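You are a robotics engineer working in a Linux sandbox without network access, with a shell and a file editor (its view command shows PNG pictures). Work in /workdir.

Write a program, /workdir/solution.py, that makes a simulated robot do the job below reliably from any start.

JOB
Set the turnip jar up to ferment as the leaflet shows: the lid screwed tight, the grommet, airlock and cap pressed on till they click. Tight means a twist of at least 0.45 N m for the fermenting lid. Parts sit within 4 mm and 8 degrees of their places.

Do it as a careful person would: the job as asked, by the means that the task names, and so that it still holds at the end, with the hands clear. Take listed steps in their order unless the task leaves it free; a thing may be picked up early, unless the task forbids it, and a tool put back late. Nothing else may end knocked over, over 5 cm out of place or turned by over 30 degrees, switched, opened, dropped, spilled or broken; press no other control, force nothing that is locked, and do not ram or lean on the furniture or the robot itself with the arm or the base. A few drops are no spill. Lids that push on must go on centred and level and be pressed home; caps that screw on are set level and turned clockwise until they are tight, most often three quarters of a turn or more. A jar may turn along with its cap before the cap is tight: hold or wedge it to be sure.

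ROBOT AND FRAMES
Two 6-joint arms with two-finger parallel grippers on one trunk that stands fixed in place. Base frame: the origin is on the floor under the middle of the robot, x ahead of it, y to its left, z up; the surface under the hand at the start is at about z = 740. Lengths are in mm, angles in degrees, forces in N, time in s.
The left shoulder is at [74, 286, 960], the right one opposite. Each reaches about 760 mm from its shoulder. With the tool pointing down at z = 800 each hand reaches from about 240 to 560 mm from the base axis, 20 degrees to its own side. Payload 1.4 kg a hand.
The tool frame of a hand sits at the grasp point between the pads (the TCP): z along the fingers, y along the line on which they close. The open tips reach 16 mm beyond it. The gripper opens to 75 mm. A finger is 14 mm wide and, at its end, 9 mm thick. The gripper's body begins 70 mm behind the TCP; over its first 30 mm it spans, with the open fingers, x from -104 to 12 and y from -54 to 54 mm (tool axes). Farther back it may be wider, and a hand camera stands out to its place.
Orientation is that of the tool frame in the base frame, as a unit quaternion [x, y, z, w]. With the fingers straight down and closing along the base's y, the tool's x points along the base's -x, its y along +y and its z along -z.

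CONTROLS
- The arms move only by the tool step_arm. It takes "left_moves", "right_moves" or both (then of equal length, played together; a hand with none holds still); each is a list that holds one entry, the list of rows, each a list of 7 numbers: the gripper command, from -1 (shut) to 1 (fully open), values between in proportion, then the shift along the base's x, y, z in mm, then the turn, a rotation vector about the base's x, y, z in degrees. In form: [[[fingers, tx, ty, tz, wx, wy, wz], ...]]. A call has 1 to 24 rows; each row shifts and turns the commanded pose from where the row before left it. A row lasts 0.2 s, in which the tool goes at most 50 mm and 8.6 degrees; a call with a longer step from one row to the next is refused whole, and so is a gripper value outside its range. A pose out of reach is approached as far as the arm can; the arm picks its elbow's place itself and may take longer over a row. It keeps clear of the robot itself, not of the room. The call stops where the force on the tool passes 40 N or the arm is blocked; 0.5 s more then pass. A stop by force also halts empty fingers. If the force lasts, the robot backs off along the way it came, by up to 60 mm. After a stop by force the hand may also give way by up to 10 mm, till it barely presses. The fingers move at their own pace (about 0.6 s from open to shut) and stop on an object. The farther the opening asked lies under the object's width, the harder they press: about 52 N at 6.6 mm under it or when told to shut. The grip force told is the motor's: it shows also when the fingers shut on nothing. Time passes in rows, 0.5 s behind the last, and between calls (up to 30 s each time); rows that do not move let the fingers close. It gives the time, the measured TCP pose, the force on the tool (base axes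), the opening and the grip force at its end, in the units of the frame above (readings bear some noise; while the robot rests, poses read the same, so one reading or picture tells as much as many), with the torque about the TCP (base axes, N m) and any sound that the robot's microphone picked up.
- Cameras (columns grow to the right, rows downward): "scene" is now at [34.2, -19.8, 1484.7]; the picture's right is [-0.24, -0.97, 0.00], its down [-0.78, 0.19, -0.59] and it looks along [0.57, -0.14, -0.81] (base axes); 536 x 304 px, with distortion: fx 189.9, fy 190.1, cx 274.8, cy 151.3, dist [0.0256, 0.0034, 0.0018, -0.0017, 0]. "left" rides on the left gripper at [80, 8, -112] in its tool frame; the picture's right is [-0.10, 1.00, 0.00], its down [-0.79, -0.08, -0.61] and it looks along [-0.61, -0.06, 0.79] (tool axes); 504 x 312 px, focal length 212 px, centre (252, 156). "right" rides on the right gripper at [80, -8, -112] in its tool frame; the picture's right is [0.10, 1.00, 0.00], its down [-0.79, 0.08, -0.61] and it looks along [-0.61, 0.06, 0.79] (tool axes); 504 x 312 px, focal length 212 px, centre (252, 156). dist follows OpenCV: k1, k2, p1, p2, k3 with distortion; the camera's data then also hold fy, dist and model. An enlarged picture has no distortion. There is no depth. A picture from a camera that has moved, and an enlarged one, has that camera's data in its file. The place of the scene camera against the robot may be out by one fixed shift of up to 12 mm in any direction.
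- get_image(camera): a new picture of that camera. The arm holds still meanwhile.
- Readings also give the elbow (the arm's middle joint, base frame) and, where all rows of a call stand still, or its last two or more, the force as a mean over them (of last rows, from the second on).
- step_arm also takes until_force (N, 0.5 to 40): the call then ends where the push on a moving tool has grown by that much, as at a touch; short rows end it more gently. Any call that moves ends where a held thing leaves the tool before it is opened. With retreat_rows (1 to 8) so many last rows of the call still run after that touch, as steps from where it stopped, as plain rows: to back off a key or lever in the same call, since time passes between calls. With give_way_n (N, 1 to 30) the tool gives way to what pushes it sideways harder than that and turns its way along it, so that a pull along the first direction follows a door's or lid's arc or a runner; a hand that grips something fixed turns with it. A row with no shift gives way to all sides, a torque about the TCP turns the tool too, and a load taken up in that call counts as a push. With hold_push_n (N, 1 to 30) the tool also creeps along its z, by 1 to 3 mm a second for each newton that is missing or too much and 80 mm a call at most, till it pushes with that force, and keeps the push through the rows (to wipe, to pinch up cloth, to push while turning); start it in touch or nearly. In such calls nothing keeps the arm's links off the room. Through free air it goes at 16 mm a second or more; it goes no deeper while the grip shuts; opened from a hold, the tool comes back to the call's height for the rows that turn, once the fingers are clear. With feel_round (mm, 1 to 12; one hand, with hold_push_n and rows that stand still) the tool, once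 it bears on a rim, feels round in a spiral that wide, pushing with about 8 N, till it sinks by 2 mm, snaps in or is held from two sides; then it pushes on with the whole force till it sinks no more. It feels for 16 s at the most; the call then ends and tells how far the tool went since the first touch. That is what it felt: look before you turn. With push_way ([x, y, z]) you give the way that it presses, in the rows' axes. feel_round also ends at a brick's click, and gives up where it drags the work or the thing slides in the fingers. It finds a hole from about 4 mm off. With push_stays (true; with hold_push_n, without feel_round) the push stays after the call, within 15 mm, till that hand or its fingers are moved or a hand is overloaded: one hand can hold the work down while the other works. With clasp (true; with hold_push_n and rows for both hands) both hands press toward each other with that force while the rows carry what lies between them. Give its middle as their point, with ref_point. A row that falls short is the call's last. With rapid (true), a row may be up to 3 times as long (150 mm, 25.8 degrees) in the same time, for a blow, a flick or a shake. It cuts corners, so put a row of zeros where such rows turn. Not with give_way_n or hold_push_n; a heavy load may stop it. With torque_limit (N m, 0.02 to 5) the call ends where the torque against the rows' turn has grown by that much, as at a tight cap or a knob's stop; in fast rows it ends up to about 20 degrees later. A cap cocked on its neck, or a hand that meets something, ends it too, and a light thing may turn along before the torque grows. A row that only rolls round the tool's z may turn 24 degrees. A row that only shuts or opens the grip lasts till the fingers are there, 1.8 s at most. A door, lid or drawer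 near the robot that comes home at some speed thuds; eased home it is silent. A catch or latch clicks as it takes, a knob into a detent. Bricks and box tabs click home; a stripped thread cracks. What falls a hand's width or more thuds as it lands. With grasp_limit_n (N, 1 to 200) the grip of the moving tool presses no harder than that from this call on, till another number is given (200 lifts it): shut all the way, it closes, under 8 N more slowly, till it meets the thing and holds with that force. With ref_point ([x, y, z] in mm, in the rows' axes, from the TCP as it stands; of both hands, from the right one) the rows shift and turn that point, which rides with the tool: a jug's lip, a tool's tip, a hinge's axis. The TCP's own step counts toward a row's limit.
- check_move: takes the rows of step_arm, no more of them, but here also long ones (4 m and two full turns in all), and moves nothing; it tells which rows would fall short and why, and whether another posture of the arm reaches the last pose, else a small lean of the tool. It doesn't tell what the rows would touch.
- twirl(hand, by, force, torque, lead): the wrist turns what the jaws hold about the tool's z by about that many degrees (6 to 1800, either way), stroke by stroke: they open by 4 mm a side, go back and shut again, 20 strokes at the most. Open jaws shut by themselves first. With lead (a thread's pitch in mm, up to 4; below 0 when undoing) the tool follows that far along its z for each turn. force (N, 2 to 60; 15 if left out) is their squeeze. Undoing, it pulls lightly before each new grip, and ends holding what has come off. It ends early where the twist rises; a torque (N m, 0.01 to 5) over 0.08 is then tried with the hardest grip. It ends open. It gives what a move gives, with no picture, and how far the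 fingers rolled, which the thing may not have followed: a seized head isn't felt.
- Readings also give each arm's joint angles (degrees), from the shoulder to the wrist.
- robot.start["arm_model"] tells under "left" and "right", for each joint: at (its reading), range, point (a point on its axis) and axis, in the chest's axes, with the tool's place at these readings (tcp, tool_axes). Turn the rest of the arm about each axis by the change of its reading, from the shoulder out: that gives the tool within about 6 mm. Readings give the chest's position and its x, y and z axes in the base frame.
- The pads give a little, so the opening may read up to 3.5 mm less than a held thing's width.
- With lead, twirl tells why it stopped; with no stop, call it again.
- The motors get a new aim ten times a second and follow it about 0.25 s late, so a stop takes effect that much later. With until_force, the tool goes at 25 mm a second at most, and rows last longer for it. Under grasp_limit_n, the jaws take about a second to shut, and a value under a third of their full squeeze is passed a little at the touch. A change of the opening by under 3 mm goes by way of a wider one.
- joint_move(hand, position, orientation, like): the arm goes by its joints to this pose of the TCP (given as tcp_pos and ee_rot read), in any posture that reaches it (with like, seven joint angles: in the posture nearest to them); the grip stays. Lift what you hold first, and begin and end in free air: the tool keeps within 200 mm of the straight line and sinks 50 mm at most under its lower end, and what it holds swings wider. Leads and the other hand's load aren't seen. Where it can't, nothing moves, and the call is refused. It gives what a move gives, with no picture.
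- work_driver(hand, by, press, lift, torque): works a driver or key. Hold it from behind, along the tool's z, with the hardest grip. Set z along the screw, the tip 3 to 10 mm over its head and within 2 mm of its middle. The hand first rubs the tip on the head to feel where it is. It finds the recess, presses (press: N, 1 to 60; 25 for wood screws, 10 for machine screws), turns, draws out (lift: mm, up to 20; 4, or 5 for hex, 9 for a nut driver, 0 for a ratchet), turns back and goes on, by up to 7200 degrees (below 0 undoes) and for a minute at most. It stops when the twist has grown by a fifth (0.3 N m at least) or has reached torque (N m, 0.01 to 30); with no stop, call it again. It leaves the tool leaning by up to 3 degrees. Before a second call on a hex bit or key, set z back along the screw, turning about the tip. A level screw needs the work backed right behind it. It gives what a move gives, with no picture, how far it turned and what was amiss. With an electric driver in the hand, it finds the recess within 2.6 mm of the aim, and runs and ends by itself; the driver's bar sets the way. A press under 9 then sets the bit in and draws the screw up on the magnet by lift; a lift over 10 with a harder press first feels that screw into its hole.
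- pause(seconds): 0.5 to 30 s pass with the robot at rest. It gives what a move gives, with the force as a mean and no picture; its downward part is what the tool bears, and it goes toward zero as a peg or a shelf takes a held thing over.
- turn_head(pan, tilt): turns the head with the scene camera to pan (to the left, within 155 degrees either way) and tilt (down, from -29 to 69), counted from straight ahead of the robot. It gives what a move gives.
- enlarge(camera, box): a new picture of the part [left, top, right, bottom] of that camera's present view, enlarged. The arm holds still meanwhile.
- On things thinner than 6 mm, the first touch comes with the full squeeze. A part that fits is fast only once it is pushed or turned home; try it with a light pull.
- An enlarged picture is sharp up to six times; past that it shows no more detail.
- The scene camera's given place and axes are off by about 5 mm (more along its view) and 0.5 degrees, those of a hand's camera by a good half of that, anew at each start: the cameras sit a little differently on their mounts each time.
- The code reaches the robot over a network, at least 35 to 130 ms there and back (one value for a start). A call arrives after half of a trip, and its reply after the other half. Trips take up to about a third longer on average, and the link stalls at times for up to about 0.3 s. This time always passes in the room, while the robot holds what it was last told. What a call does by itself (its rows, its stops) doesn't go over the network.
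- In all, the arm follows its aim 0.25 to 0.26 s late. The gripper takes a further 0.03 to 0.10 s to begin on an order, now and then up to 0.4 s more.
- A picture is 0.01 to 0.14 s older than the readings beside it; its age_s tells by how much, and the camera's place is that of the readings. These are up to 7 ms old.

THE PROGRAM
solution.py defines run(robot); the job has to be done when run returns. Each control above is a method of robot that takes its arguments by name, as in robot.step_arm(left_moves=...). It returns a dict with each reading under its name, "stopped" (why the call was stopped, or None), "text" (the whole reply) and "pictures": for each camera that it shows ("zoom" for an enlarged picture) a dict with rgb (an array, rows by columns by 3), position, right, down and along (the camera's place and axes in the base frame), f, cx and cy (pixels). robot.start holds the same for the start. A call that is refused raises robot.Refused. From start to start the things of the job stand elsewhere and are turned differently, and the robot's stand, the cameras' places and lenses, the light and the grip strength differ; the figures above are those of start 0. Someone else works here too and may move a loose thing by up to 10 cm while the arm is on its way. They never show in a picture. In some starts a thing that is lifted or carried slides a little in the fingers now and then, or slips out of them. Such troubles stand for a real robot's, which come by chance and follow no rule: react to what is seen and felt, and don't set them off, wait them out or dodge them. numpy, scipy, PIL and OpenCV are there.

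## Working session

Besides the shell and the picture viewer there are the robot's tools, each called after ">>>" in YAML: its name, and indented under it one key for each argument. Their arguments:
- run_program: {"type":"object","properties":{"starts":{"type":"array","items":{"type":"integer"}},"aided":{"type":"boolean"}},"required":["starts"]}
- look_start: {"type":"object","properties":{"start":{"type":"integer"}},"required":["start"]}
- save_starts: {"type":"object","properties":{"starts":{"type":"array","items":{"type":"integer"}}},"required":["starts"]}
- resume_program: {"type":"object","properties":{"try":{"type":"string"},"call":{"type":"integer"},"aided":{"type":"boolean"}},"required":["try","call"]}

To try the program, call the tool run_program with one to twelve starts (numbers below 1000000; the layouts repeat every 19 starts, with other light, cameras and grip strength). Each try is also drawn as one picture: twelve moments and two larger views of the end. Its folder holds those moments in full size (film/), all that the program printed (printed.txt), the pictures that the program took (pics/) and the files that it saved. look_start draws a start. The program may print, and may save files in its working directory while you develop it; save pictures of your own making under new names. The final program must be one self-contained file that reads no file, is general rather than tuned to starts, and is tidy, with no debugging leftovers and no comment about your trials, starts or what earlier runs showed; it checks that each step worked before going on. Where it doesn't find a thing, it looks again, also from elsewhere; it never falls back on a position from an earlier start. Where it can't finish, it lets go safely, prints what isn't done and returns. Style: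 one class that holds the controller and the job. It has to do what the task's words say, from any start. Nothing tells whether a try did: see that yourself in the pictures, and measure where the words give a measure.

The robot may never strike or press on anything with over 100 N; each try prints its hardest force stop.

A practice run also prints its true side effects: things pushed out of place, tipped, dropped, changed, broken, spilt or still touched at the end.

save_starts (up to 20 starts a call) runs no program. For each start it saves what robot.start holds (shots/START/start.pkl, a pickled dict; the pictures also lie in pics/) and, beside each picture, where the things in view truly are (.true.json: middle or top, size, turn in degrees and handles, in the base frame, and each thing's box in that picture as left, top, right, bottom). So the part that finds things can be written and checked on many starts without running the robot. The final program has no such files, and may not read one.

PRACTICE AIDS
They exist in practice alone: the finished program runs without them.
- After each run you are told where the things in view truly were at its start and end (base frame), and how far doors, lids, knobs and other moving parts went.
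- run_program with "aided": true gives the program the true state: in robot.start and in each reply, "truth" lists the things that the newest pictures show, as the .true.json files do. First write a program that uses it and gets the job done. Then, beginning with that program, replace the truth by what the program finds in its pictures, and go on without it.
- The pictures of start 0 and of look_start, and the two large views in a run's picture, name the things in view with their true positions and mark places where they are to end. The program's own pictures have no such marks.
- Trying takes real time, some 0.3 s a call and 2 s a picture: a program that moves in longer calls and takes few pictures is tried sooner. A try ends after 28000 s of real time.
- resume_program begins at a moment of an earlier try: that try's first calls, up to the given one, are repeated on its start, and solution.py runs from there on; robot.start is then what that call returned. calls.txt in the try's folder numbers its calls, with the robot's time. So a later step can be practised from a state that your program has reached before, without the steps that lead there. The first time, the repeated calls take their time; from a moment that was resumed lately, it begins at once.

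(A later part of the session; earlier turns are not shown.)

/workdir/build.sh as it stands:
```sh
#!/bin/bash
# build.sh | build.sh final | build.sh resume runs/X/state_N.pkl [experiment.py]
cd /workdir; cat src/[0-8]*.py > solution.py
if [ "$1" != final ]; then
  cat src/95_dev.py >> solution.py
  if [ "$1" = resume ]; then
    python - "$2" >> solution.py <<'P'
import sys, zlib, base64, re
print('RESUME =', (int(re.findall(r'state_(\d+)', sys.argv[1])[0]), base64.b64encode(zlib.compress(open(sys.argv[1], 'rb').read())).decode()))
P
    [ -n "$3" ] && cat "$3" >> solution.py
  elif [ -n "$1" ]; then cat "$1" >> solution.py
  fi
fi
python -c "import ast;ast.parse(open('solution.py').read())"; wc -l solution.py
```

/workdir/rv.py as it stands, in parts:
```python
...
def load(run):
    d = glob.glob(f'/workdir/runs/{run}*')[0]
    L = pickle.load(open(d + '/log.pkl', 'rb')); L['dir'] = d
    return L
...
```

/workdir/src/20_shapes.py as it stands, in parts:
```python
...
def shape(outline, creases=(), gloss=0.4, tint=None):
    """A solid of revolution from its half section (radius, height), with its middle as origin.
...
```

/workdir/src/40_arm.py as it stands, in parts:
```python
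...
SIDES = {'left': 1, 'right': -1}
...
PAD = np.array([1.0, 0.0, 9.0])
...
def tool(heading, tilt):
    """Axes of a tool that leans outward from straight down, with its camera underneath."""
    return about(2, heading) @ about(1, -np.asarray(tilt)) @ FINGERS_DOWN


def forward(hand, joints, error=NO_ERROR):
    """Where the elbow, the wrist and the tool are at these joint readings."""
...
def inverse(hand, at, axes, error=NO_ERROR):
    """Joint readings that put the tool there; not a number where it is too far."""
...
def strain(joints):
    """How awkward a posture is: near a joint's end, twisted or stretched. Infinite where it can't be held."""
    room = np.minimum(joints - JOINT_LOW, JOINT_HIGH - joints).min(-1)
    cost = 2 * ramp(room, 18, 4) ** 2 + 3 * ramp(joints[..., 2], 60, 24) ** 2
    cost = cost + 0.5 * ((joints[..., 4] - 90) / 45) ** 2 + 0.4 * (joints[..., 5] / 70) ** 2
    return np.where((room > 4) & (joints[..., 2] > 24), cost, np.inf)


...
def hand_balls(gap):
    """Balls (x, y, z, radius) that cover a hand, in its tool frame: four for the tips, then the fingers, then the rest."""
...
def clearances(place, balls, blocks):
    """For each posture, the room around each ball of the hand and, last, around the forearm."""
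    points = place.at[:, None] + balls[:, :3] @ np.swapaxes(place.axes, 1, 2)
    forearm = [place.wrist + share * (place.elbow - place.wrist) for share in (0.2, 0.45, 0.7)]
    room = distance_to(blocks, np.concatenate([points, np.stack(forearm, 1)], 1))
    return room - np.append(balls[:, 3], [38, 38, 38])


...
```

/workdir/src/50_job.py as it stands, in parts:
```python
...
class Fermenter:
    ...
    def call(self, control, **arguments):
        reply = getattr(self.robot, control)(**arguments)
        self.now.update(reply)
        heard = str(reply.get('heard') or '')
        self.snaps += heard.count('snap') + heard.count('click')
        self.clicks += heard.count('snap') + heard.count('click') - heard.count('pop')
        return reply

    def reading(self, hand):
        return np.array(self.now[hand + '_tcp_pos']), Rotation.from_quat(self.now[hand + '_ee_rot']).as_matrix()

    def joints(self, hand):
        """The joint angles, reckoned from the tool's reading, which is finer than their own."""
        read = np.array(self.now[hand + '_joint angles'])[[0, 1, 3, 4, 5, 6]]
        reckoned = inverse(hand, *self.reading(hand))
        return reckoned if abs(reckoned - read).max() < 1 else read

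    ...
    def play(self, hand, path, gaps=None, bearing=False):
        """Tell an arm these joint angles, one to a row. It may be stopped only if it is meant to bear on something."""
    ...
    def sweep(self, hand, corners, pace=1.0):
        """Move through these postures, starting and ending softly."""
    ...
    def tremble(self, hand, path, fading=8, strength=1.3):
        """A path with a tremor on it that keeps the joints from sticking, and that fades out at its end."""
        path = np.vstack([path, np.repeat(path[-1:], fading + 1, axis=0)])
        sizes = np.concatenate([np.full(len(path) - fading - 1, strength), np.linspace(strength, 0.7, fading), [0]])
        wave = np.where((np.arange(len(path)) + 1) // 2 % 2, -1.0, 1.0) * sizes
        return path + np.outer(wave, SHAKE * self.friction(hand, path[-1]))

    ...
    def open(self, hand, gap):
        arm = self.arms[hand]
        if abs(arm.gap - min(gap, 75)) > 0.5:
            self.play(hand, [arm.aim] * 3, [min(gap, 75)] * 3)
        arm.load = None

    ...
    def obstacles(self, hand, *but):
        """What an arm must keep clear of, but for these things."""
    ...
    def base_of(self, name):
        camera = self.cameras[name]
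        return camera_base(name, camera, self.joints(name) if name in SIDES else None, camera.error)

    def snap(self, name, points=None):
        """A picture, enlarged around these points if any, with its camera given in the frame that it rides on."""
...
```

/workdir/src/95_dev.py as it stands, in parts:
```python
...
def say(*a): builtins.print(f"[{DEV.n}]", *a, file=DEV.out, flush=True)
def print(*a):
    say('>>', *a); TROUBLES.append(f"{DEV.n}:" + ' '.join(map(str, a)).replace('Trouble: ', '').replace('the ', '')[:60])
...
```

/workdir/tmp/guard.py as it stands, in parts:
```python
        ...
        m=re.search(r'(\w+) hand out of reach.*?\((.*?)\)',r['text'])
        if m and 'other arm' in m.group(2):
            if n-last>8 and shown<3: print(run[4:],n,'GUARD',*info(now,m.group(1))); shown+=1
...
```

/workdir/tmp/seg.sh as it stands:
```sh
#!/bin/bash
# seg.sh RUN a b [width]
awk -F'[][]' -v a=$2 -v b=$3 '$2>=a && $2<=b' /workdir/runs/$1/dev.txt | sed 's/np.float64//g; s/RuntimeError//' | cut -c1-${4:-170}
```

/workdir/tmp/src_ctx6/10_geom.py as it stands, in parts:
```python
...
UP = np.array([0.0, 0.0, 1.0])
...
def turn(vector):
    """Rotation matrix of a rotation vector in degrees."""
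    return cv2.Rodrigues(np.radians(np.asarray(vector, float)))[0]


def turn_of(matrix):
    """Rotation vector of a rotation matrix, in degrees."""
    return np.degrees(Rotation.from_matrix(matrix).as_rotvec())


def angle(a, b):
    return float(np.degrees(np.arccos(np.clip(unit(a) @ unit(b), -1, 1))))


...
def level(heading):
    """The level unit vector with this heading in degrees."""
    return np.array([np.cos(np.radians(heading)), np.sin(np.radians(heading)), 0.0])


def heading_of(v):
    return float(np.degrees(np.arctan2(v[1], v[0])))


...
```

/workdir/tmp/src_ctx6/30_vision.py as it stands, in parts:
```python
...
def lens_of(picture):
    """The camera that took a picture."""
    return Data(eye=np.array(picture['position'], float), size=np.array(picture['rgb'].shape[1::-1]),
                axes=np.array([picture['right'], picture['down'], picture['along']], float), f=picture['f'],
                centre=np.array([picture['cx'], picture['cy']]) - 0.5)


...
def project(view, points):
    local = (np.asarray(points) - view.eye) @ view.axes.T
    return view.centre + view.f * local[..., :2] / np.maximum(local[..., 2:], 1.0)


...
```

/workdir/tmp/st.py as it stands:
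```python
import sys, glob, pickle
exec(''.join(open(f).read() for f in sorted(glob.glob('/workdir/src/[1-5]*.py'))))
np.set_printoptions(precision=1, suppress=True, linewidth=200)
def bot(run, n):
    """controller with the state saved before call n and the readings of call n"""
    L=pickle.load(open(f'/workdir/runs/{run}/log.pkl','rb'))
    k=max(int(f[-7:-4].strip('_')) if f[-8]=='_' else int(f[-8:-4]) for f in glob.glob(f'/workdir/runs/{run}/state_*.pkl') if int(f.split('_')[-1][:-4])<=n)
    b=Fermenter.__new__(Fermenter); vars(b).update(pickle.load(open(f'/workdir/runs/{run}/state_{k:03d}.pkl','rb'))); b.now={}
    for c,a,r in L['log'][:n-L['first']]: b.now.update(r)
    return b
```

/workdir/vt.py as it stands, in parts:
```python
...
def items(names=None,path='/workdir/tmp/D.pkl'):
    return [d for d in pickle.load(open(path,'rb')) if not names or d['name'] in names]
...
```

```bash
cd /workdir; cat > tmp/x1.py <<'P'
import re
def experiment(b):
    b.things = []; b.edge = 200
    lift = 135 * UP
    jar = np.array([545., 15, 815]) + lift
    b.jar = None
    def go(hand, q): b.sweep(hand, [q]); b.arms[hand].parked = False
    for h in SIDES: go(h, inverse(h, np.array([290, 375 * SIDES[h], 1100]), tool(12 * SIDES[h], 35)))
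    def rows(hand, poses, gap):
        here = forward(hand, b.arms[hand].aim); out = []
        for at, axes in poses:
            out.append([gap / 37.5 - 1, *map(float, at - here.at), *map(float, turn_of(axes @ here.axes.T))]); here = Data(at=at, axes=axes)
        return [out]
    first = True
    for handle, aslant, tilt in ((227, 0, 40), (227, 0, 60), (227, 20, 40), (255, 0, 40)):
        axes = tool(handle + 180 + aslant, tilt); at = jar + 86 * level(handle) - axes @ (PAD - [0, 0, 6])
        q = inverse('right', at, axes)
        if not np.isfinite(q).all(): say('no', handle, aslant, tilt); continue
        b.open('right', 12); go('right', q)
        say('hold', handle, aslant, tilt)
        for t in (30, 45):
            for gap in (72, 51):
                out = []
                for heading in (-80, -60, -40, -20, 0, 20):
                    ax = tool(heading, t); p = jar + 91.6 * UP - ax @ PAD
                    if not np.isfinite(inverse('left', p, ax)).all(): out.append('-'); continue
                    r = b.robot.check_move(left_moves=rows('left', [(p + 110 * UP - 60 * level(heading), ax), (p + 60 * UP, ax), (p - 40 * UP, ax)], gap))
                    if first: say({k: v for k, v in r.items() if k != 'pictures'}); first = False
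                    m = re.findall(r'row (\d+): (.*?); short by ([\d.]+)', r['text'])
                    out.append(' '.join('r%s:%s:%.0f' % (a, w[-9:], float(c) - 40) for a, w, c in m) or 'ok')
                say('  tilt', t, 'gap', gap, out)
P
./build.sh tmp/x1.py
```

```text
2297 solution.py
```

>>> run_program:
  starts: [0]
  aided: true

```text
start 0: the program ran to its end; ended at 22 s after 39 calls; force stops 0; side effects: none; picture: runs/032_start0/film.png
truly, at the start (base frame, mm): turnip jar middle [545.0, -4.0, 815.0], turned 78.0 degrees; pickle follower middle [309.0, 190.0, 768.0], turned 14.0 degrees; stoneware weight middle [352.0, 22.0, 747.0], turned -129.0 degrees; stoneware weight middle [321.0, 309.0, 752.0], turned 110.0 degrees; jar gasket middle [527.0, 177.0, 761.0], turned -89.0 degrees; airlock bell middle [315.0, -85.0, 757.0], turned 97.0 degrees; fermenting lid middle [613.0, -346.0, 763.0], turned 91.0 degrees; lid grommet middle [442.0, -222.0, 758.0], turned 144.0 degrees; airlock cup middle [438.0, -285.0, 782.0], turned 110.0 degrees; airlock cap middle [447.0, -412.0, 747.0], turned 142.0 degrees; grey fermenting board middle [476.0, -255.0, 754.0], turned -90.0 degrees; white fermenting board middle [471.0, 231.0, 748.0], turned -89.0 degrees
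truly, at the end (base frame, mm): turnip jar middle [545.0, -4.0, 815.0], turned 78.0 degrees; pickle follower middle [309.0, 190.0, 768.0], turned 14.0 degrees; stoneware weight middle [352.0, 22.0, 747.0], turned -129.0 degrees; stoneware weight middle [321.0, 309.0, 752.0], turned 110.0 degrees; jar gasket middle [527.0, 177.0, 761.0], turned -89.0 degrees; airlock bell middle [315.0, -85.0, 757.0], turned 97.0 degrees; fermenting lid middle [613.0, -346.0, 763.0], turned 91.0 degrees; lid grommet middle [442.0, -222.0, 758.0], turned 144.0 degrees; airlock cup middle [438.0, -285.0, 782.0], turned 110.0 degrees; airlock cap middle [447.0, -412.0, 747.0], turned 142.0 degrees; fermenting leaflet middle [764.0, -34.0, 873.0], turned -96.0 degrees; grey fermenting board middle [476.0, -255.0, 754.0], turned -90.0 degrees; white fermenting board middle [471.0, 231.0, 748.0], turned -89.0 degrees
```

```bash
cd /workdir; cut -c1-700 runs/032_start0/dev.txt
```

```text
[4] hold 227 0 40
[4]   tilt 30 gap 72 ['-', '-', '-', '-', '-', '-']
[4]   tilt 30 gap 51 ['-', '-', '-', '-', '-', '-']
[4] {'stopped': None, 'text': 'left hand would fall short: row 1, 2 (row 1: joint 4 at its end (1 is at the shoulder); short by 46.0 mm and 9.0 degrees; another posture of the arm reaches the last pose)', 'left hand would fall short': 'row 1, 2 (row 1: joint 4 at its end (1 is at the shoulder); short by 46.0 mm and 9.0 degrees; another posture of the arm reaches the last pose)', 'truth': [{'name': 'turnip jar', 'centre': [545.0, -4.0, 815.0], 'size': [147.0, 104.0, 150.0], 'yaw': 78.0, 'tilt': 0, 'foot_top_z': [740.0, 890.0]}, {'name': 'pickle follower', 'centre': [309.0, 190.0, 768.0], 'size': [75.0, 75.0, 48.0], 'yaw': 14.0, 'tilt': 7, 'foot_top_z': [739.0, 797.0]}, {'name': 'stoneware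 wei
[4]   tilt 45 gap 72 ['-', 'r1:shoulder):6', 'r1:s posture:-24', 'r1:s posture:-23', 'r1:shoulder):16', '-']
[4]   tilt 45 gap 51 ['-', 'r1:shoulder):6', 'r1:s posture:-24', 'r1:s posture:-23', 'r1:shoulder):16', '-']
[5] hold 227 0 60
[5]   tilt 30 gap 72 ['-', '-', '-', '-', '-', '-']
[5]   tilt 30 gap 51 ['-', '-', '-', '-', '-', '-']
[5]   tilt 45 gap 72 ['-', 'r1:shoulder):6', 'r1:s posture:-24', 'r1:s posture:-23', 'r1:shoulder):16', '-']
[5]   tilt 45 gap 51 ['-', 'r1:shoulder):6', 'r1:s posture:-24', 'r1:s posture:-23', 'r1:shoulder):16', '-']
[6] hold 227 20 40
[6]   tilt 30 gap 72 ['-', '-', '-', '-', '-', '-']
[6]   tilt 30 gap 51 ['-', '-', '-', '-', '-', '-']
[6]   tilt 45 gap 72 ['-', 'r1:shoulder):6', 'r1:s posture:-24', 'r1:s posture:-23', 'r1:shoulder):16', '-']
[6]   tilt 45 gap 51 ['-', 'r1:shoulder):6', 'r1:s posture:-24', 'r1:s posture:-23', 'r1:shoulder):16', '-']
[7] hold 255 0 40
[7]   tilt 30 gap 72 ['-', '-', '-', '-', '-', '-']
[7]   tilt 30 gap 51 ['-', '-', '-', '-', '-', '-']
[7]   tilt 45 gap 72 ['-', 'r1:shoulder):6', 'r1:s posture:-24', 'r1:s posture:-23', 'r1:shoulder):16', '-']
[7]   tilt 45 gap 51 ['-', 'r1:shoulder):6', 'r1:s posture:-24', 'r1:s posture:-23', 'r1:shoulder):16', '-']
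[7] END cpu0
```

```bash
cd /workdir; python - <<'P'
s=open('tmp/x1.py').read()
s=s.replace("lift = 135 * UP","lift = 95 * UP").replace("[545., 15, 815]","[440., 15, 815]").replace("first = True","first = False")
s=s.replace("[(p + 110 * UP - 60 * level(heading), ax), (p + 60 * UP, ax), (p - 40 * UP, ax)]","[(p + 80 * UP - 60 * level(heading), ax), (p + 50 * UP, ax), (p - 40 * UP, ax)]")
s=s.replace("for t in (30, 45)","for t in (25, 45)")
open('tmp/x1.py','w').write(s)
P
./build.sh tmp/x1.py
```

```text
2297 solution.py
```

>>> run_program:
  starts: [0]
  aided: true

```text
start 0: the program ran to its end; ended at 25 s after 103 calls; force stops 0; side effects: none; picture: runs/033_start0/film.png
truly, at the start (base frame, mm): turnip jar middle [545.0, -4.0, 815.0], turned 78.0 degrees; pickle follower middle [309.0, 190.0, 768.0], turned 14.0 degrees; stoneware weight middle [352.0, 22.0, 747.0], turned -129.0 degrees; stoneware weight middle [321.0, 309.0, 752.0], turned 110.0 degrees; jar gasket middle [527.0, 177.0, 761.0], turned -89.0 degrees; airlock bell middle [315.0, -85.0, 757.0], turned 97.0 degrees; fermenting lid middle [613.0, -346.0, 763.0], turned 91.0 degrees; lid grommet middle [442.0, -222.0, 758.0], turned 144.0 degrees; airlock cup middle [438.0, -285.0, 782.0], turned 110.0 degrees; airlock cap middle [447.0, -412.0, 747.0], turned 142.0 degrees; grey fermenting board middle [476.0, -255.0, 754.0], turned -90.0 degrees; white fermenting board middle [471.0, 231.0, 748.0], turned -89.0 degrees
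truly, at the end (base frame, mm): turnip jar middle [545.0, -4.0, 815.0], turned 78.0 degrees; pickle follower middle [309.0, 190.0, 768.0], turned 14.0 degrees; stoneware weight middle [352.0, 22.0, 747.0], turned -129.0 degrees; stoneware weight middle [321.0, 309.0, 752.0], turned 110.0 degrees; jar gasket middle [527.0, 177.0, 761.0], turned -89.0 degrees; airlock bell middle [315.0, -85.0, 757.0], turned 97.0 degrees; fermenting lid middle [613.0, -346.0, 763.0], turned 91.0 degrees; lid grommet middle [442.0, -222.0, 758.0], turned 144.0 degrees; airlock cup middle [438.0, -285.0, 782.0], turned 110.0 degrees; airlock cap middle [447.0, -412.0, 747.0], turned 142.0 degrees; grey fermenting board middle [476.0, -255.0, 754.0], turned -90.0 degrees; white fermenting board middle [471.0, 231.0, 748.0], turned -89.0 degrees; fermenting leaflet middle [764.0, -34.0, 873.0], turned -96.0 degrees
```

```bash
cd /workdir; cut -c1-200 runs/033_start0/dev.txt | sed "s/other arm/O/g; s/'//g"
```

```text
[4] hold 227 0 40
[4]   tilt 25 gap 72 [r1:shoulder):-5, r2:shoulder):-17, ok, r2:O:-19, r1:shoulder):-8, r1:shoulder):65]
[4]   tilt 25 gap 51 [r1:shoulder):-5, r2:shoulder):-17, ok, r2:O:-19, r1:shoulder):-8, r1:shoulder):65]
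[4]   tilt 45 gap 72 [ok, r3:O:26, ok, r2:O:-25, r1:O:-29, r1:O:3]
[4]   tilt 45 gap 51 [ok, r3:O:26, ok, r2:O:-25, r1:O:-29, r1:O:3]
[5] hold 227 0 60
[5]   tilt 25 gap 72 [r1:shoulder):-5, r2:shoulder):-17, ok, ok, r1:shoulder):-8, r1:shoulder):65]
[5]   tilt 25 gap 51 [r1:shoulder):-5, r2:shoulder):-17, ok, ok, r1:shoulder):-8, r1:shoulder):65]
[5]   tilt 45 gap 72 [ok, ok, ok, ok, ok, r1:shoulder):-20]
[5]   tilt 45 gap 51 [ok, ok, ok, ok, ok, r1:shoulder):-20]
[6] hold 227 20 40
[6]   tilt 25 gap 72 [r1:shoulder):-5, r2:shoulder):-17, r3:O:40, ok, r1:shoulder):-8, r1:shoulder):65]
[6]   tilt 25 gap 51 [r1:shoulder):-5, r2:shoulder):-17, r3:O:40, ok, r1:shoulder):-8, r1:shoulder):65]
[6]   tilt 45 gap 72 [ok, ok, r3:O:5, ok, r2:O:-16, r1:shoulder):-20]
[6]   tilt 45 gap 51 [ok, ok, r3:O:5, ok, r2:O:-16, r1:shoulder):-20]
[7] hold 255 0 40
[7]   tilt 25 gap 72 [r1:shoulder):-5, r2:shoulder):-17, ok, ok, r1:shoulder):-8, r1:shoulder):65]
[7]   tilt 25 gap 51 [r1:shoulder):-5, r2:shoulder):-17, ok, ok, r1:shoulder):-8, r1:shoulder):65]
[7]   tilt 45 gap 72 [ok, ok, ok, ok, ok, r1:shoulder):-20]
[7]   tilt 45 gap 51 [ok, ok, ok, ok, ok, r1:shoulder):-20]
[7] END cpu0
```

```bash
cd /workdir; tmp/seg.sh 031_start9 455 582 160 | grep -vE "inspect|survey|hollow|vantage"
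```

```text
[458] HEARD pop, pop [3.7, 0.8, 3.0]
[460] pick bell hd-110 left L13 a0 r0 tilt55 cost3.8 to hd-40 
[467] grasp bell gap 19.5 [-0.6 -1.2  6.7] [6.8, -1.2, 1.5]
[469] load sc0.93/0.77 n1 gap 19.5 [18.5  0.1 18.5] phi55 [518.2  31.5 770.8] T2.4 err[ 0.2 -5.5  2.8] T2 y-2
[469] onward left L13 a0 r0 tilt55 cost1.3 to hd-40 
[473] RAISE sight_jar ('the jar is not where it was seen') sc0.38/0.85
[473] >> Trouble: the jar is not where it was seen
[475] --- step 7 bell 961s cpu120
[484] onward left L13 a0 r0 tilt55 cost1.8 to hd0 
[487] RAISE sight_jar ('the jar is not where it was seen') sc0.33/0.98
[487] >> Trouble: the jar is not where it was seen
[489] --- step 7 bell 976s cpu123
[498] onward left L13 a0 r0 tilt55 cost7.9 to hd-20 STOPOVER [398.5 300.  765. ] [0. 0. 1.]
[501] load sc0.91/0.79 n1 gap 19.5 [18.3 -0.2 19.3] phi54 [395.7 298.9 799.2] T0.9 err[ 2.7 -3.1 -0.8] T1 y89
[505] --- step 7 bell 1011s cpu135
[511] pick bell hd0 left L13 a0 r0 tilt30 cost-1.2 to hd-70 
[518] grasp bell gap 20.1 [2.  0.3 0.8] [-1.3, 0.8, 0.2]
[520] load sc0.98/0.71 n1 gap 20.1 [ 9.  -0.1 20.4] phi31 [394.8 299.6 798.9] T1.5 err[ 3.8 -1.4 -0.1] T1 y88
[520] onward left L13 a0 r0 tilt30 cost0.5 to hd-70 
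[522] sight lid sc0.78/0.53 [438.    8.5 894.8] T0.8 err[ 1.  -5.5 -0.2] T0 y104
[525] load sc0.97/0.71 n1 gap 20.1 [ 8.7 -0.2 20.5] phi30 [ 440.3    8.  1000.3] T0.8 err[ 3.3 -4.   1.3] T0 y18
[526] refit cup sc0.82/0.89 [439.5  10.6 942.8] T1.2 err[ 2.5 -3.4 -0.2] T0 y-107 
[535] refit cup sc0.83/0.85 [439.6  11.  942.8] T1.0 err[ 2.6 -3.  -0.2] T0 y-107 
[535] confirm bell sc0.77/1.00 off [-1.  -1.5 -1.5] [438.7   9.7 952.8] T1.0 err[ 3.7 -4.3 -1.2] T0 y17 high sc0.26/1.00 [-2.1  1.6 36. ]
[535] --- step 8 cap 1075s cpu139
[549] pick cap hd90 right L2 a0 r0 tilt45 cost1.9 to hd40 
[556] grasp cap gap 40.3 [2.5 3.8 7.4] [0.9, -0.9, 0.7]
[558] load sc0.90/0.75 n1 gap 40.3 [10.5  0.4 11.6] phi45 [520.8 -52.6 759.1] T2.9 err[-0.2 -5.6  1.1] T3 y-99
[558] onward right L2 a0 r0 tilt45 cost0.6 to hd40 
[560] sight lid sc0.79/0.59 [438.6   8.8 898.3] T0.7 err[ 1.6 -5.2  3.3] T0 y104
[563] load sc0.88/0.75 n1 gap 40.3 [10.2 -0.  12.5] phi46 [437.7  16.7 992.3] T1.7 err[ 2.7 -5.3  2.3] T2 y-148
[564] refit cup sc0.75/0.76 [438.7   9.  945.4] T1.6 err[ 1.7 -5.   2.4] T0 y-107 
[566] load sc0.89/0.75 n1 gap 40.3 [10.5  0.  12.3] phi46 [439.3  11.3 998.5] T1.0 err[ 3.3 -6.7  2.5] T1 y-148
[567] refit cup sc0.72/0.85 [440.3   8.1 944.1] T1.9 err[ 3.3 -5.9  1.1] T0 y-107 
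[569] load sc0.88/0.76 n1 gap 40.3 [10.5  0.1 12.4] phi46 [437.8   4.9 988.8] T1.1 err[ 3.8 -7.1  2.8] T0 y-149
[570] refit cup sc0.90/0.51 [440.3   7.9 945.4] T1.2 err[ 3.3 -6.1  2.4] T0 y-107 
[574] HEARD snap [-2.0, -2.5, -1.4]
[574] enter True [-0.9 -0.  -0.3] 9.0
[578] refit cup sc0.93/0.13 [439.    7.9 945.3] T0.8 err[ 2.  -6.1  4.3] T0 y-107 
[578] confirm cap sc0.90/1.00 off [-0.6  0.7 -0.4] [439.6   8.  977.2] T0.8 err[ 2.6 -6.   2.2] T0 y-149 high sc0.90/1.00 [-0.6  0.7 -0.4]
[582] >> Not done: a joint of the airlock, which has sprung open
[582] END cpu146
```

```bash
cd /workdir; tmp/seg.sh 031_start9 440 460 160; cat > tmp/clr.py <<'P'
exec(open('tmp/st.py').read())
run=sys.argv[1]; L=pickle.load(open(f'runs/{run}/log.pkl','rb'))
for n in range(int(sys.argv[2]),int(sys.argv[3])+1):
    c,k,r=L['log'][n-1-L['first']]
    if c!='step_arm': continue
    b=bot(run,n); h='left' if 'left_moves' in k else 'right'
    for a in b.arms.values(): a.load=None
    balls=hand_balls(b.gap(h)); place=forward(h,b.joints(h)[None],b.cameras[h].error)
    obs=b.obstacles(h); cl=np.array([clearances(place,balls,[o])[0] for o in obs]); i,j=np.unravel_index(cl.argmin(),cl.shape)
    ax=place.axes[0]
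    print(n,h,len(k[h+'_moves'][0]),place.at[0],'hd%.0f t%.0f'%(heading_of(-ax[:,0]+ax[:,2]),angle(ax[:,2],-UP)),r[h+'_force'],'room%.0f'%cl.min(),obs[i].at,obs[i].half,balls[j] if j<len(balls) else 'forearm',r.get('heard') or '',(r.get('stopped') or '')[:20])
P
python tmp/clr.py 031_start9 452 467
```

```text
[448] HEARD snap [-1.2, -0.7, 4.5]
[449] press_home cup high12.8 clicks 2 [('gro', 914.0, 0), ('cup', 940.0, 0)]
[451] refit lid sc0.68/0.39 [439.1   9.2 898. ] T1.0 err[ 1.1 -4.8  3. ] T0 y104 
[451] confirm cup sc0.79/0.98 off [ 0.2 -0.4 -1. ] [439.4   8.8 942.1] T0.9 err[ 1.4 -5.2  2.1] T0 y-108 high sc0.78/0.98 [ 0.2 -0.4 -0.9]
[451] --- step 7 bell 904s cpu113
[455] vantage left [518.4  76.1 910.9]
[456] hollow 0.00 end [0. 0. 1.] at 34
[456] inspect bell sc0.93/1.00 [523.   28.  756.7] T0.0 err[ 0.  -8.  -0.3] T0 y1
[458] HEARD pop, pop [3.7, 0.8, 3.0]
[460] inspect bell sc0.98/1.00 [523.4  28.8 757.2] T0.0 err[ 0.4 -7.2  0.2] T0 y1
[460] pick bell hd-110 left L13 a0 r0 tilt55 cost3.8 to hd-40 
452 right 16 [ 297.6 -389.5 1114.2] hd-13 t39 [2.0, 0.4, 2.5] room181 [ 500. -760.  900.] [700. 130. 600.] [-86. -38. -84.  19.]  
455 left 16 [518.4  76.1 910.9] hd-78 t20 [-9.1, 4.6, -3.6] room34 [439.1   9.2 943. ] [17.8 34. ] [-46. -38. -84.  19.]  
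457 left 3 [519.9  76.6 912.1] hd-79 t20 [4.7, -1.1, 1.5] room12 [439.1   9.2 890.1] [50.   9.9] [ -3.  -42.   11.5   4.5]  
458 left 24 [ 391.1  362.  1069.9] hd4 t31 [3.7, 0.8, 3.0] room251 [  0.   0. 565.] [178. 700. 300.] [  82.    0. -114.   22.] pop, pop 
459 left 19 [535.3  56.6 837.4] hd-109 t54 [-8.2, 2.9, 0.1] room17 [439.1   9.2 805.7] [52.  64.5] [ -3.  -42.   11.5   4.5]  
461 left 3 [535.8  55.8 839. ] hd-110 t54 [-1.6, 0.4, 2.0] room27 [439.1   9.2 805.7] [52.  64.5] [ -3.  -24.   11.5   4.5]  
462 left 5 [523.   43.2 789.8] hd-109 t55 [8.3, -0.4, -1.4] room5 [527.   39.  758.8] [10.5 17. ] [ 3.  24.  11.5  4.5]  
463 left 13 [525.2  38.5 793.5] hd-109 t56 [4.5, 0.1, -0.8] room9 [439.1   9.2 805.7] [52.  64.5] [ -3.  -23.9  11.5   4.5]  
465 left 13 [530.1  34.6 786.3] hd-109 t55 [1.9, 0.7, -1.8] room7 [527.   39.  758.8] [10.5 17. ] [  3.  -24.   11.5   4.5]  
466 left 14 [528.8  35.9 785.4] hd-109 t55 [-1.7, 3.1, 0.2] room8 [527.   39.  758.8] [10.5 17. ] [  2.  -23.4  -3.    6. ]  
467 left 6 [524.2  32.5 785.2] hd-110 t55 [6.8, -1.2, 1.5] room4 [527.   39.  758.8] [10.5 17. ] [ 2.  13.8 -3.   6. ]  
```

```bash
cd /workdir; cat > tmp/pathclr.py <<'P'
exec(open('tmp/st.py').read())
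run,n=sys.argv[1],int(sys.argv[2]); L=pickle.load(open(f'runs/{run}/log.pkl','rb'))
c,k,r=L['log'][n-1-L['first']]; b=bot(run,n-1); h='left' if 'left_moves' in k else 'right'
at,ax=b.reading(h); balls=hand_balls(b.gap(h)); obs=b.obstacles(h)
for i,row in enumerate(k[h+'_moves'][0][:int(sys.argv[3])]):
    at=at+row[1:4]; ax=turn(np.array(row[4:]))@ax; q=inverse(h,at,ax)
    place=forward(h,q[None],b.cameras[h].error); cl=np.array([clearances(place,balls,[o])[0] for o in obs]); a,j=np.unravel_index(cl.argmin(),cl.shape)
    A=place.axes[0]
    print(i+1,place.at[0],'hd%.0f t%.0f'%(heading_of(-A[:,0]+A[:,2]),angle(A[:,2],-UP)),q,'room%.0f'%cl.min(),obs[a].at,obs[a].half,balls[j] if j<len(balls) else 'forearm')
P
python tmp/pathclr.py 031_start9 458 12; echo; tmp/seg.sh 031_start14 574 586 170; python tmp/clr.py 031_start14 579 583
```

```text
1 [515.1  79.  918.6] hd-79 t20 [ 25.1  48.3  49.1  68.1  75.7 -49.1] room13 [439.1   9.2 890.1] [50.   9.9] [ -3.  -42.   11.5   4.5]
2 [505.1  84.1 931.2] hd-79 t20 [ 25.1  44.8  52.4  68.3  75.7 -49.1] room22 [439.1   9.2 890.1] [50.   9.9] [ -3.  -42.   11.5   4.5]
3 [488.8  92.3 948.6] hd-79 t20 [ 25.   39.5  57.5  68.6  75.6 -49.2] room36 [439.1   9.2 943. ] [17.8 34. ] [-36.  -48.5 -47.   12. ]
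4 [471.2 101.1 964.3] hd-79 t20 [ 24.9  34.2  62.6  68.8  75.6 -49.3] room47 [439.1   9.2 943. ] [17.8 34. ] [-24.  -43.5 -23.    7. ]
5 [452.2 110.4 978. ] hd-79 t20 [ 24.8  28.9  67.7  69.   75.6 -49.4] room63 [439.1   9.2 943. ] [17.8 34. ] [-14.  -40.5  -4.    5. ]
6 [432.2 120.2 989.7] hd-79 t20 [ 24.8  23.5  72.9  69.3  75.6 -49.5] room82 [439.1   9.2 943. ] [17.8 34. ] [-14.  -40.5  -4.    5. ]
7 [411.3 130.3 999.2] hd-79 t20 [ 24.7  18.1  78.   69.5  75.6 -49.5] room100 [439.1   9.2 943. ] [17.8 34. ] [-14.   40.5  -4.    5. ]
8 [ 408.5  152.7 1008.5] hd-72 t20 [ 21.9  14.6  80.6  69.   76.6 -46.2] room121 [439.1   9.2 943. ] [17.8 34. ] [-14.  -40.5  -4.    5. ]
9 [ 411.4  167.4 1013.5] hd-67 t21 [ 19.8  13.4  81.1  68.5  77.5 -43.4] room130 [439.1   9.2 943. ] [17.8 34. ] [-14.  -40.5  -4.    5. ]
10 [ 414.3  182.1 1018.4] hd-62 t21 [ 17.6  12.3  81.5  68.1  78.3 -40.8] room140 [439.1   9.2 943. ] [17.8 34. ] [ -3.  -42.   11.5   4.5]
11 [ 415.9  196.6 1023.2] hd-57 t21 [ 15.5  11.   82.1  67.7  79.2 -38. ] room245 [  0.   0. 565.] [178. 700. 300.] [  3.  -42.   11.5   4.5]
12 [ 417.6  211.2 1028. ] hd-52 t22 [ 13.3   9.9  82.4  67.3  80.  -35.3] room251 [  0.   0. 565.] [178. 700. 300.] [  3.  -42.   11.5   4.5]

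[575] inspect cap sc0.93/1.00 [ 311.8 -183.4  748. ] T0.0 err[-2.2 -4.4  1. ] T0 y-137
[575] pick cap hd-50 left L2 a0 r0 tilt45 cost0.8 to hd-30 
[579] inspect cap sc0.87/1.00 [ 313.  -183.6  748.6] T0.0 err[-1.  -4.6  1.6] T0 y-137
[582] STOPPED stopped in row 5 (left hand): the force on the tool passed its limit at 40 N (the readings are from after the stop); the commanded pose is now the mea
[582] RAISE grasp ('the left arm stopped: stopped in row 5 (left hand): the force on the tool passed its limit at 40 N (the readings are from after the stop sc0.87/1.00
[582] >> Trouble: the left arm stopped: stopped in row 5 (left hand): the force on the tool passed its limit at 40 N (the readings are from after the stop); the commanded
[585] --- step 8 cap 1177s cpu151
580 left 13 [ 310.7 -181.8  769.2] hd-50 t46 [-0.2, -0.4, -0.3] room8 [ 475.5 -158.5  740. ] [130. 120.   8.] [ 3.  34.5 11.5  4.5]  
581 left 14 [ 311.7 -183.5  769. ] hd-50 t47 [-1.2, 1.4, 1.6] room7 [ 475.5 -158.5  740. ] [130. 120.   8.] [ 3.  34.5 11.5  4.5]  
582 left 6 [ 313.9 -188.   774.9] hd-50 t48 [0.2, 0.0, -0.1] room6 [ 311.9 -181.2  747. ] [21.  7.] [ 3.   8.8 11.5  4.5]  stopped in row 5 (le
583 left 3 [ 314.3 -187.9  775. ] hd-50 t48 [-0.7, 0.5, 0.4] room6 [ 311.9 -181.2  747. ] [21.  7.] [ 3.   4.5 11.5  4.5]  
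```

```bash
cd /workdir; python - <<'P'
import pickle
for run,ns,names in (('031_start9',(451,455,457,458),('cup','jar','cap')),('031_start14',(577,578,580,581,582,583,584),('cap','grey'))):
  d=pickle.load(open(f'runs/{run}/log.pkl','rb'))
  for n in ns:
    c,k,r=d['log'][n-1]
    print(n,c,r.get('left_tcp_pos'),r.get('left_force'),r.get('left_finger_gap'),[(x['centre'],x['tilt']) for x in r.get('truth') or [] if any(m in x['name'] for m in names)])
P
python rv.py 031_start14 575 579
```

```text
451 enlarge None None None [([436.0, 35.0, 815.0], 0), ([437.0, 15.0, 888.0], 0), ([438.0, 14.0, 940.0], 0), ([530.0, -43.0, 747.0], 0)]
455 step_arm [512.9, 76.3, 912.9] [-9.1, 4.6, -3.6] 9.0 [([436.0, 35.0, 815.0], 0), ([437.0, 15.0, 888.0], 0), ([438.0, 14.0, 940.0], 0), ([530.0, -43.0, 747.0], 0)]
457 step_arm [514.3, 76.8, 914.1] [4.7, -1.1, 1.5] 74.9 [([436.0, 35.0, 815.0], 0), ([437.0, 15.0, 888.0], 0), ([438.0, 14.0, 940.0], 0), ([530.0, -43.0, 747.0], 0)]
458 step_arm [386.8, 365.4, 1073.9] [3.7, 0.8, 3.0] 74.9 [([436.0, 35.0, 815.0], 0), ([437.0, 15.0, 888.0], 0), ([437.0, 14.0, 943.0], 0), ([530.0, -43.0, 747.0], 0)]
577 step_arm [309.4, -190.1, 800.3] [2.0, -2.5, 1.5] 60.0 [([314.0, -179.0, 747.0], 0), ([476.0, -155.0, 754.0], 0)]
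578 step_arm [306.3, -184.7, 782.5] [-1.2, 0.6, -0.9] 60.0 [([314.0, -179.0, 747.0], 0), ([476.0, -155.0, 754.0], 0)]
580 step_arm [309.3, -189.3, 772.7] [-0.2, -0.4, -0.3] 60.0 [([314.0, -179.0, 747.0], 0), ([476.0, -155.0, 754.0], 0)]
581 step_arm [310.3, -191.0, 772.5] [-1.2, 1.4, 1.6] 60.0 [([314.0, -179.0, 747.0], 0), ([477.0, -156.0, 754.0], 0)]
582 step_arm [312.4, -195.4, 778.5] [0.2, 0.0, -0.1] 8.5 [([307.0, -177.0, 747.0], 0), ([477.0, -157.0, 754.0], 0)]
583 step_arm [312.8, -195.3, 778.6] [-0.7, 0.5, 0.4] 0.0 [([308.0, -176.0, 747.0], 0), ([477.0, -157.0, 754.0], 0)]
584 step_arm [313.0, -195.2, 778.3] [-0.2, 0.4, 0.0] 14.2 [([308.0, -176.0, 747.0], 0), ([477.0, -157.0, 754.0], 0)]
```

View /workdir/tmp/a.png

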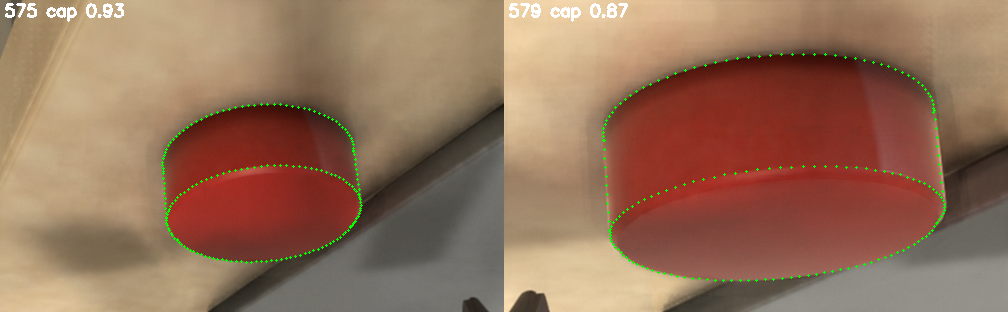

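```bash
cd /workdir; cat runs/031_start*/dev.txt runs/024_start*/dev.txt | grep "\] grasp" | python -c "
import sys,re,collections
d=collections.defaultdict(list)
for l in sys.stdin:
    m=re.match(r'\[\d+\] grasp (\w+) gap [\d.]+ \[(.*?)\]',l); v=[float(x) for x in m.group(2).split()]; d[m.group(1)].append(round(v[2]))
for k,v in d.items(): print(k,sorted(v))"
cat > tmp/x1.py <<'P'
def experiment(b):
    b.things = []; b.edge = 200
    def go(hand, q): b.sweep(hand, [q]); b.arms[hand].parked = False
    for h in SIDES: go(h, inverse(h, np.array([290, 375 * SIDES[h], 1100]), tool(12 * SIDES[h], 35)))
    b.call('turn_head', pan=0, tilt=45); b.snap('scene')
    out = []
    for at, heading, tilt, gap in (((400, 0, 1080), 0, 45, 75), ((400, -30, 1100), -90, 30, 75), ((430, 40, 1100), -20, 5, 75), ((400, 0, 1080), -30, 90, 75)):
        q = inverse('left', np.array(at, float), tool(heading, tilt))
        if not np.isfinite(strain(q)): say('skip', at, q); continue
        go('left', q); b.open('left', gap); b.play('left', b.tremble('left', q[None]))
        t = b.tool('left'); pts = t.at + hand_balls(75)[:, :3] @ t.axes.T
        p = b.snap('scene', np.vstack([pts + 50, pts - 50]))
        p['position'] = p['position'] + b.base_of('scene').at
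        out.append((p, b.joints('left')))
    pickle.dump(out, open('hand.pkl', 'wb'))
P
./build.sh tmp/x1.py
```

```text
follower [-2, -2, -1, 0, 0, 0, 0, 0, 0, 0, 0, 1, 1, 1, 5]
weight [-1, -1, -1, 0, 0, 0, 1, 1, 1, 1, 1, 1, 1, 1, 2, 2, 2, 2]
gasket [-3, 0, 0, 0, 1, 2, 3, 3, 4]
lid [-2, -1, -1, -1, -1, -1, -1, -1, -1, -1, -1, -1, -1, -1, -1, -1, -1, -1, -1, -1, 0, 0, 0, 0, 0, 0, 0, 0, 0, 0, 0, 0, 0, 0, 0, 0, 0, 0, 0, 0, 1, 1, 1, 1, 1, 1, 1, 2, 2, 2, 2, 2, 2, 2, 2, 2, 2, 2, 3, 3, 3, 4, 5, 5, 8]
grommet [-4, -1, 0, 1, 2, 3, 4, 6]
cup [0, 0, 0, 1, 1, 4, 5]
bell [-1, -1, 0, 0, 0, 1, 1, 7]
cap [-5, -4, -3, -3, -2, -2, -2, -2, -2, -2, -2, -2, -2, -1, -1, -1, -1, -1, -1, -1, -1, 0, 0, 0, 0, 0, 0, 0, 0, 0, 0, 0, 0, 0, 0, 0, 0, 0, 0, 0, 1, 1, 1, 1, 1, 1, 1, 1, 1, 1, 1, 1, 2, 2, 2, 2, 3, 3, 3, 3, 3, 4, 4, 4, 5, 6, 7]
2281 solution.py
```

>>> run_program:
  starts: [0]
  aided: true

```text
start 0: the program ran to its end; ended at 22 s after 10 calls; force stops 0; side effects: none; picture: runs/034_start0/film.png
truly, at the start (base frame, mm): turnip jar middle [545.0, -4.0, 815.0], turned 78.0 degrees; pickle follower middle [309.0, 190.0, 768.0], turned 14.0 degrees; stoneware weight middle [352.0, 22.0, 747.0], turned -129.0 degrees; stoneware weight middle [321.0, 309.0, 752.0], turned 110.0 degrees; jar gasket middle [527.0, 177.0, 761.0], turned -89.0 degrees; airlock bell middle [315.0, -85.0, 757.0], turned 97.0 degrees; fermenting lid middle [613.0, -346.0, 763.0], turned 91.0 degrees; lid grommet middle [442.0, -222.0, 758.0], turned 144.0 degrees; airlock cup middle [438.0, -285.0, 782.0], turned 110.0 degrees; airlock cap middle [447.0, -412.0, 747.0], turned 142.0 degrees; grey fermenting board middle [476.0, -255.0, 754.0], turned -90.0 degrees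; white fermenting board middle [471.0, 231.0, 748.0], turned -89.0 degrees
truly, at the end (base frame, mm): turnip jar middle [545.0, -4.0, 815.0], turned 78.0 degrees; pickle follower middle [309.0, 190.0, 768.0], turned 14.0 degrees; stoneware weight middle [352.0, 22.0, 747.0], turned -129.0 degrees; stoneware weight middle [321.0, 309.0, 752.0], turned 110.0 degrees; jar gasket middle [527.0, 177.0, 761.0], turned -89.0 degrees; airlock bell middle [315.0, -85.0, 757.0], turned 97.0 degrees; fermenting lid middle [613.0, -346.0, 763.0], turned 91.0 degrees; lid grommet middle [442.0, -222.0, 758.0], turned 144.0 degrees; airlock cup middle [438.0, -285.0, 782.0], turned 110.0 degrees; airlock cap middle [447.0, -412.0, 747.0], turned 142.0 degrees; white fermenting board middle [471.0, 231.0, 748.0], turned -89.0 degrees; grey fermenting board middle [476.0, -255.0, 754.0], turned -90.0 degrees; fermenting leaflet middle [764.0, -34.0, 873.0], turned -96.0 degrees
```

```bash
cd /workdir; cat > tmp/hv.py <<'P'
exec(open('tmp/st.py').read())
ims=[]
for p,q in pickle.load(open('runs/034_start0/hand.pkl','rb')):
    lens=lens_of(p); t=forward('left',q); im=np.clip((p['rgb'][...,::-1]/255.)**0.6*255,0,255).astype(np.uint8).copy()
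    im=cv2.resize(im,None,fx=1.25,fy=1.25); m=np.zeros(im.shape[:2],np.uint8)
    for *c,r in hand_balls(75):
        w=t.at+t.axes@c; u=project(lens,w[None])[0]*1.25; d=(w-lens.eye)@lens.axes[2]
        cv2.circle(m,tuple(int(x) for x in u),int(r*p['f']/d*1.25),255,-1)
    cv2.drawContours(im,cv2.findContours(m,cv2.RETR_LIST,cv2.CHAIN_APPROX_NONE)[0],-1,(0,255,0),1); ims.append(im)
while len(ims)<4: ims.append(ims[0]*0)
cv2.imwrite('tmp/a.png',np.vstack([np.hstack(ims[:2]),np.hstack(ims[2:])]))
P
python tmp/hv.py; cat runs/034_start0/dev.txt
```

```text
[7] skip (400, -30, 1100) [ 40.    nan   nan   nan  67.5 -45.9]
[7] skip (430, 40, 1100) [34.2  nan  nan  nan 91.2 14.1]
[10] END cpu0
```

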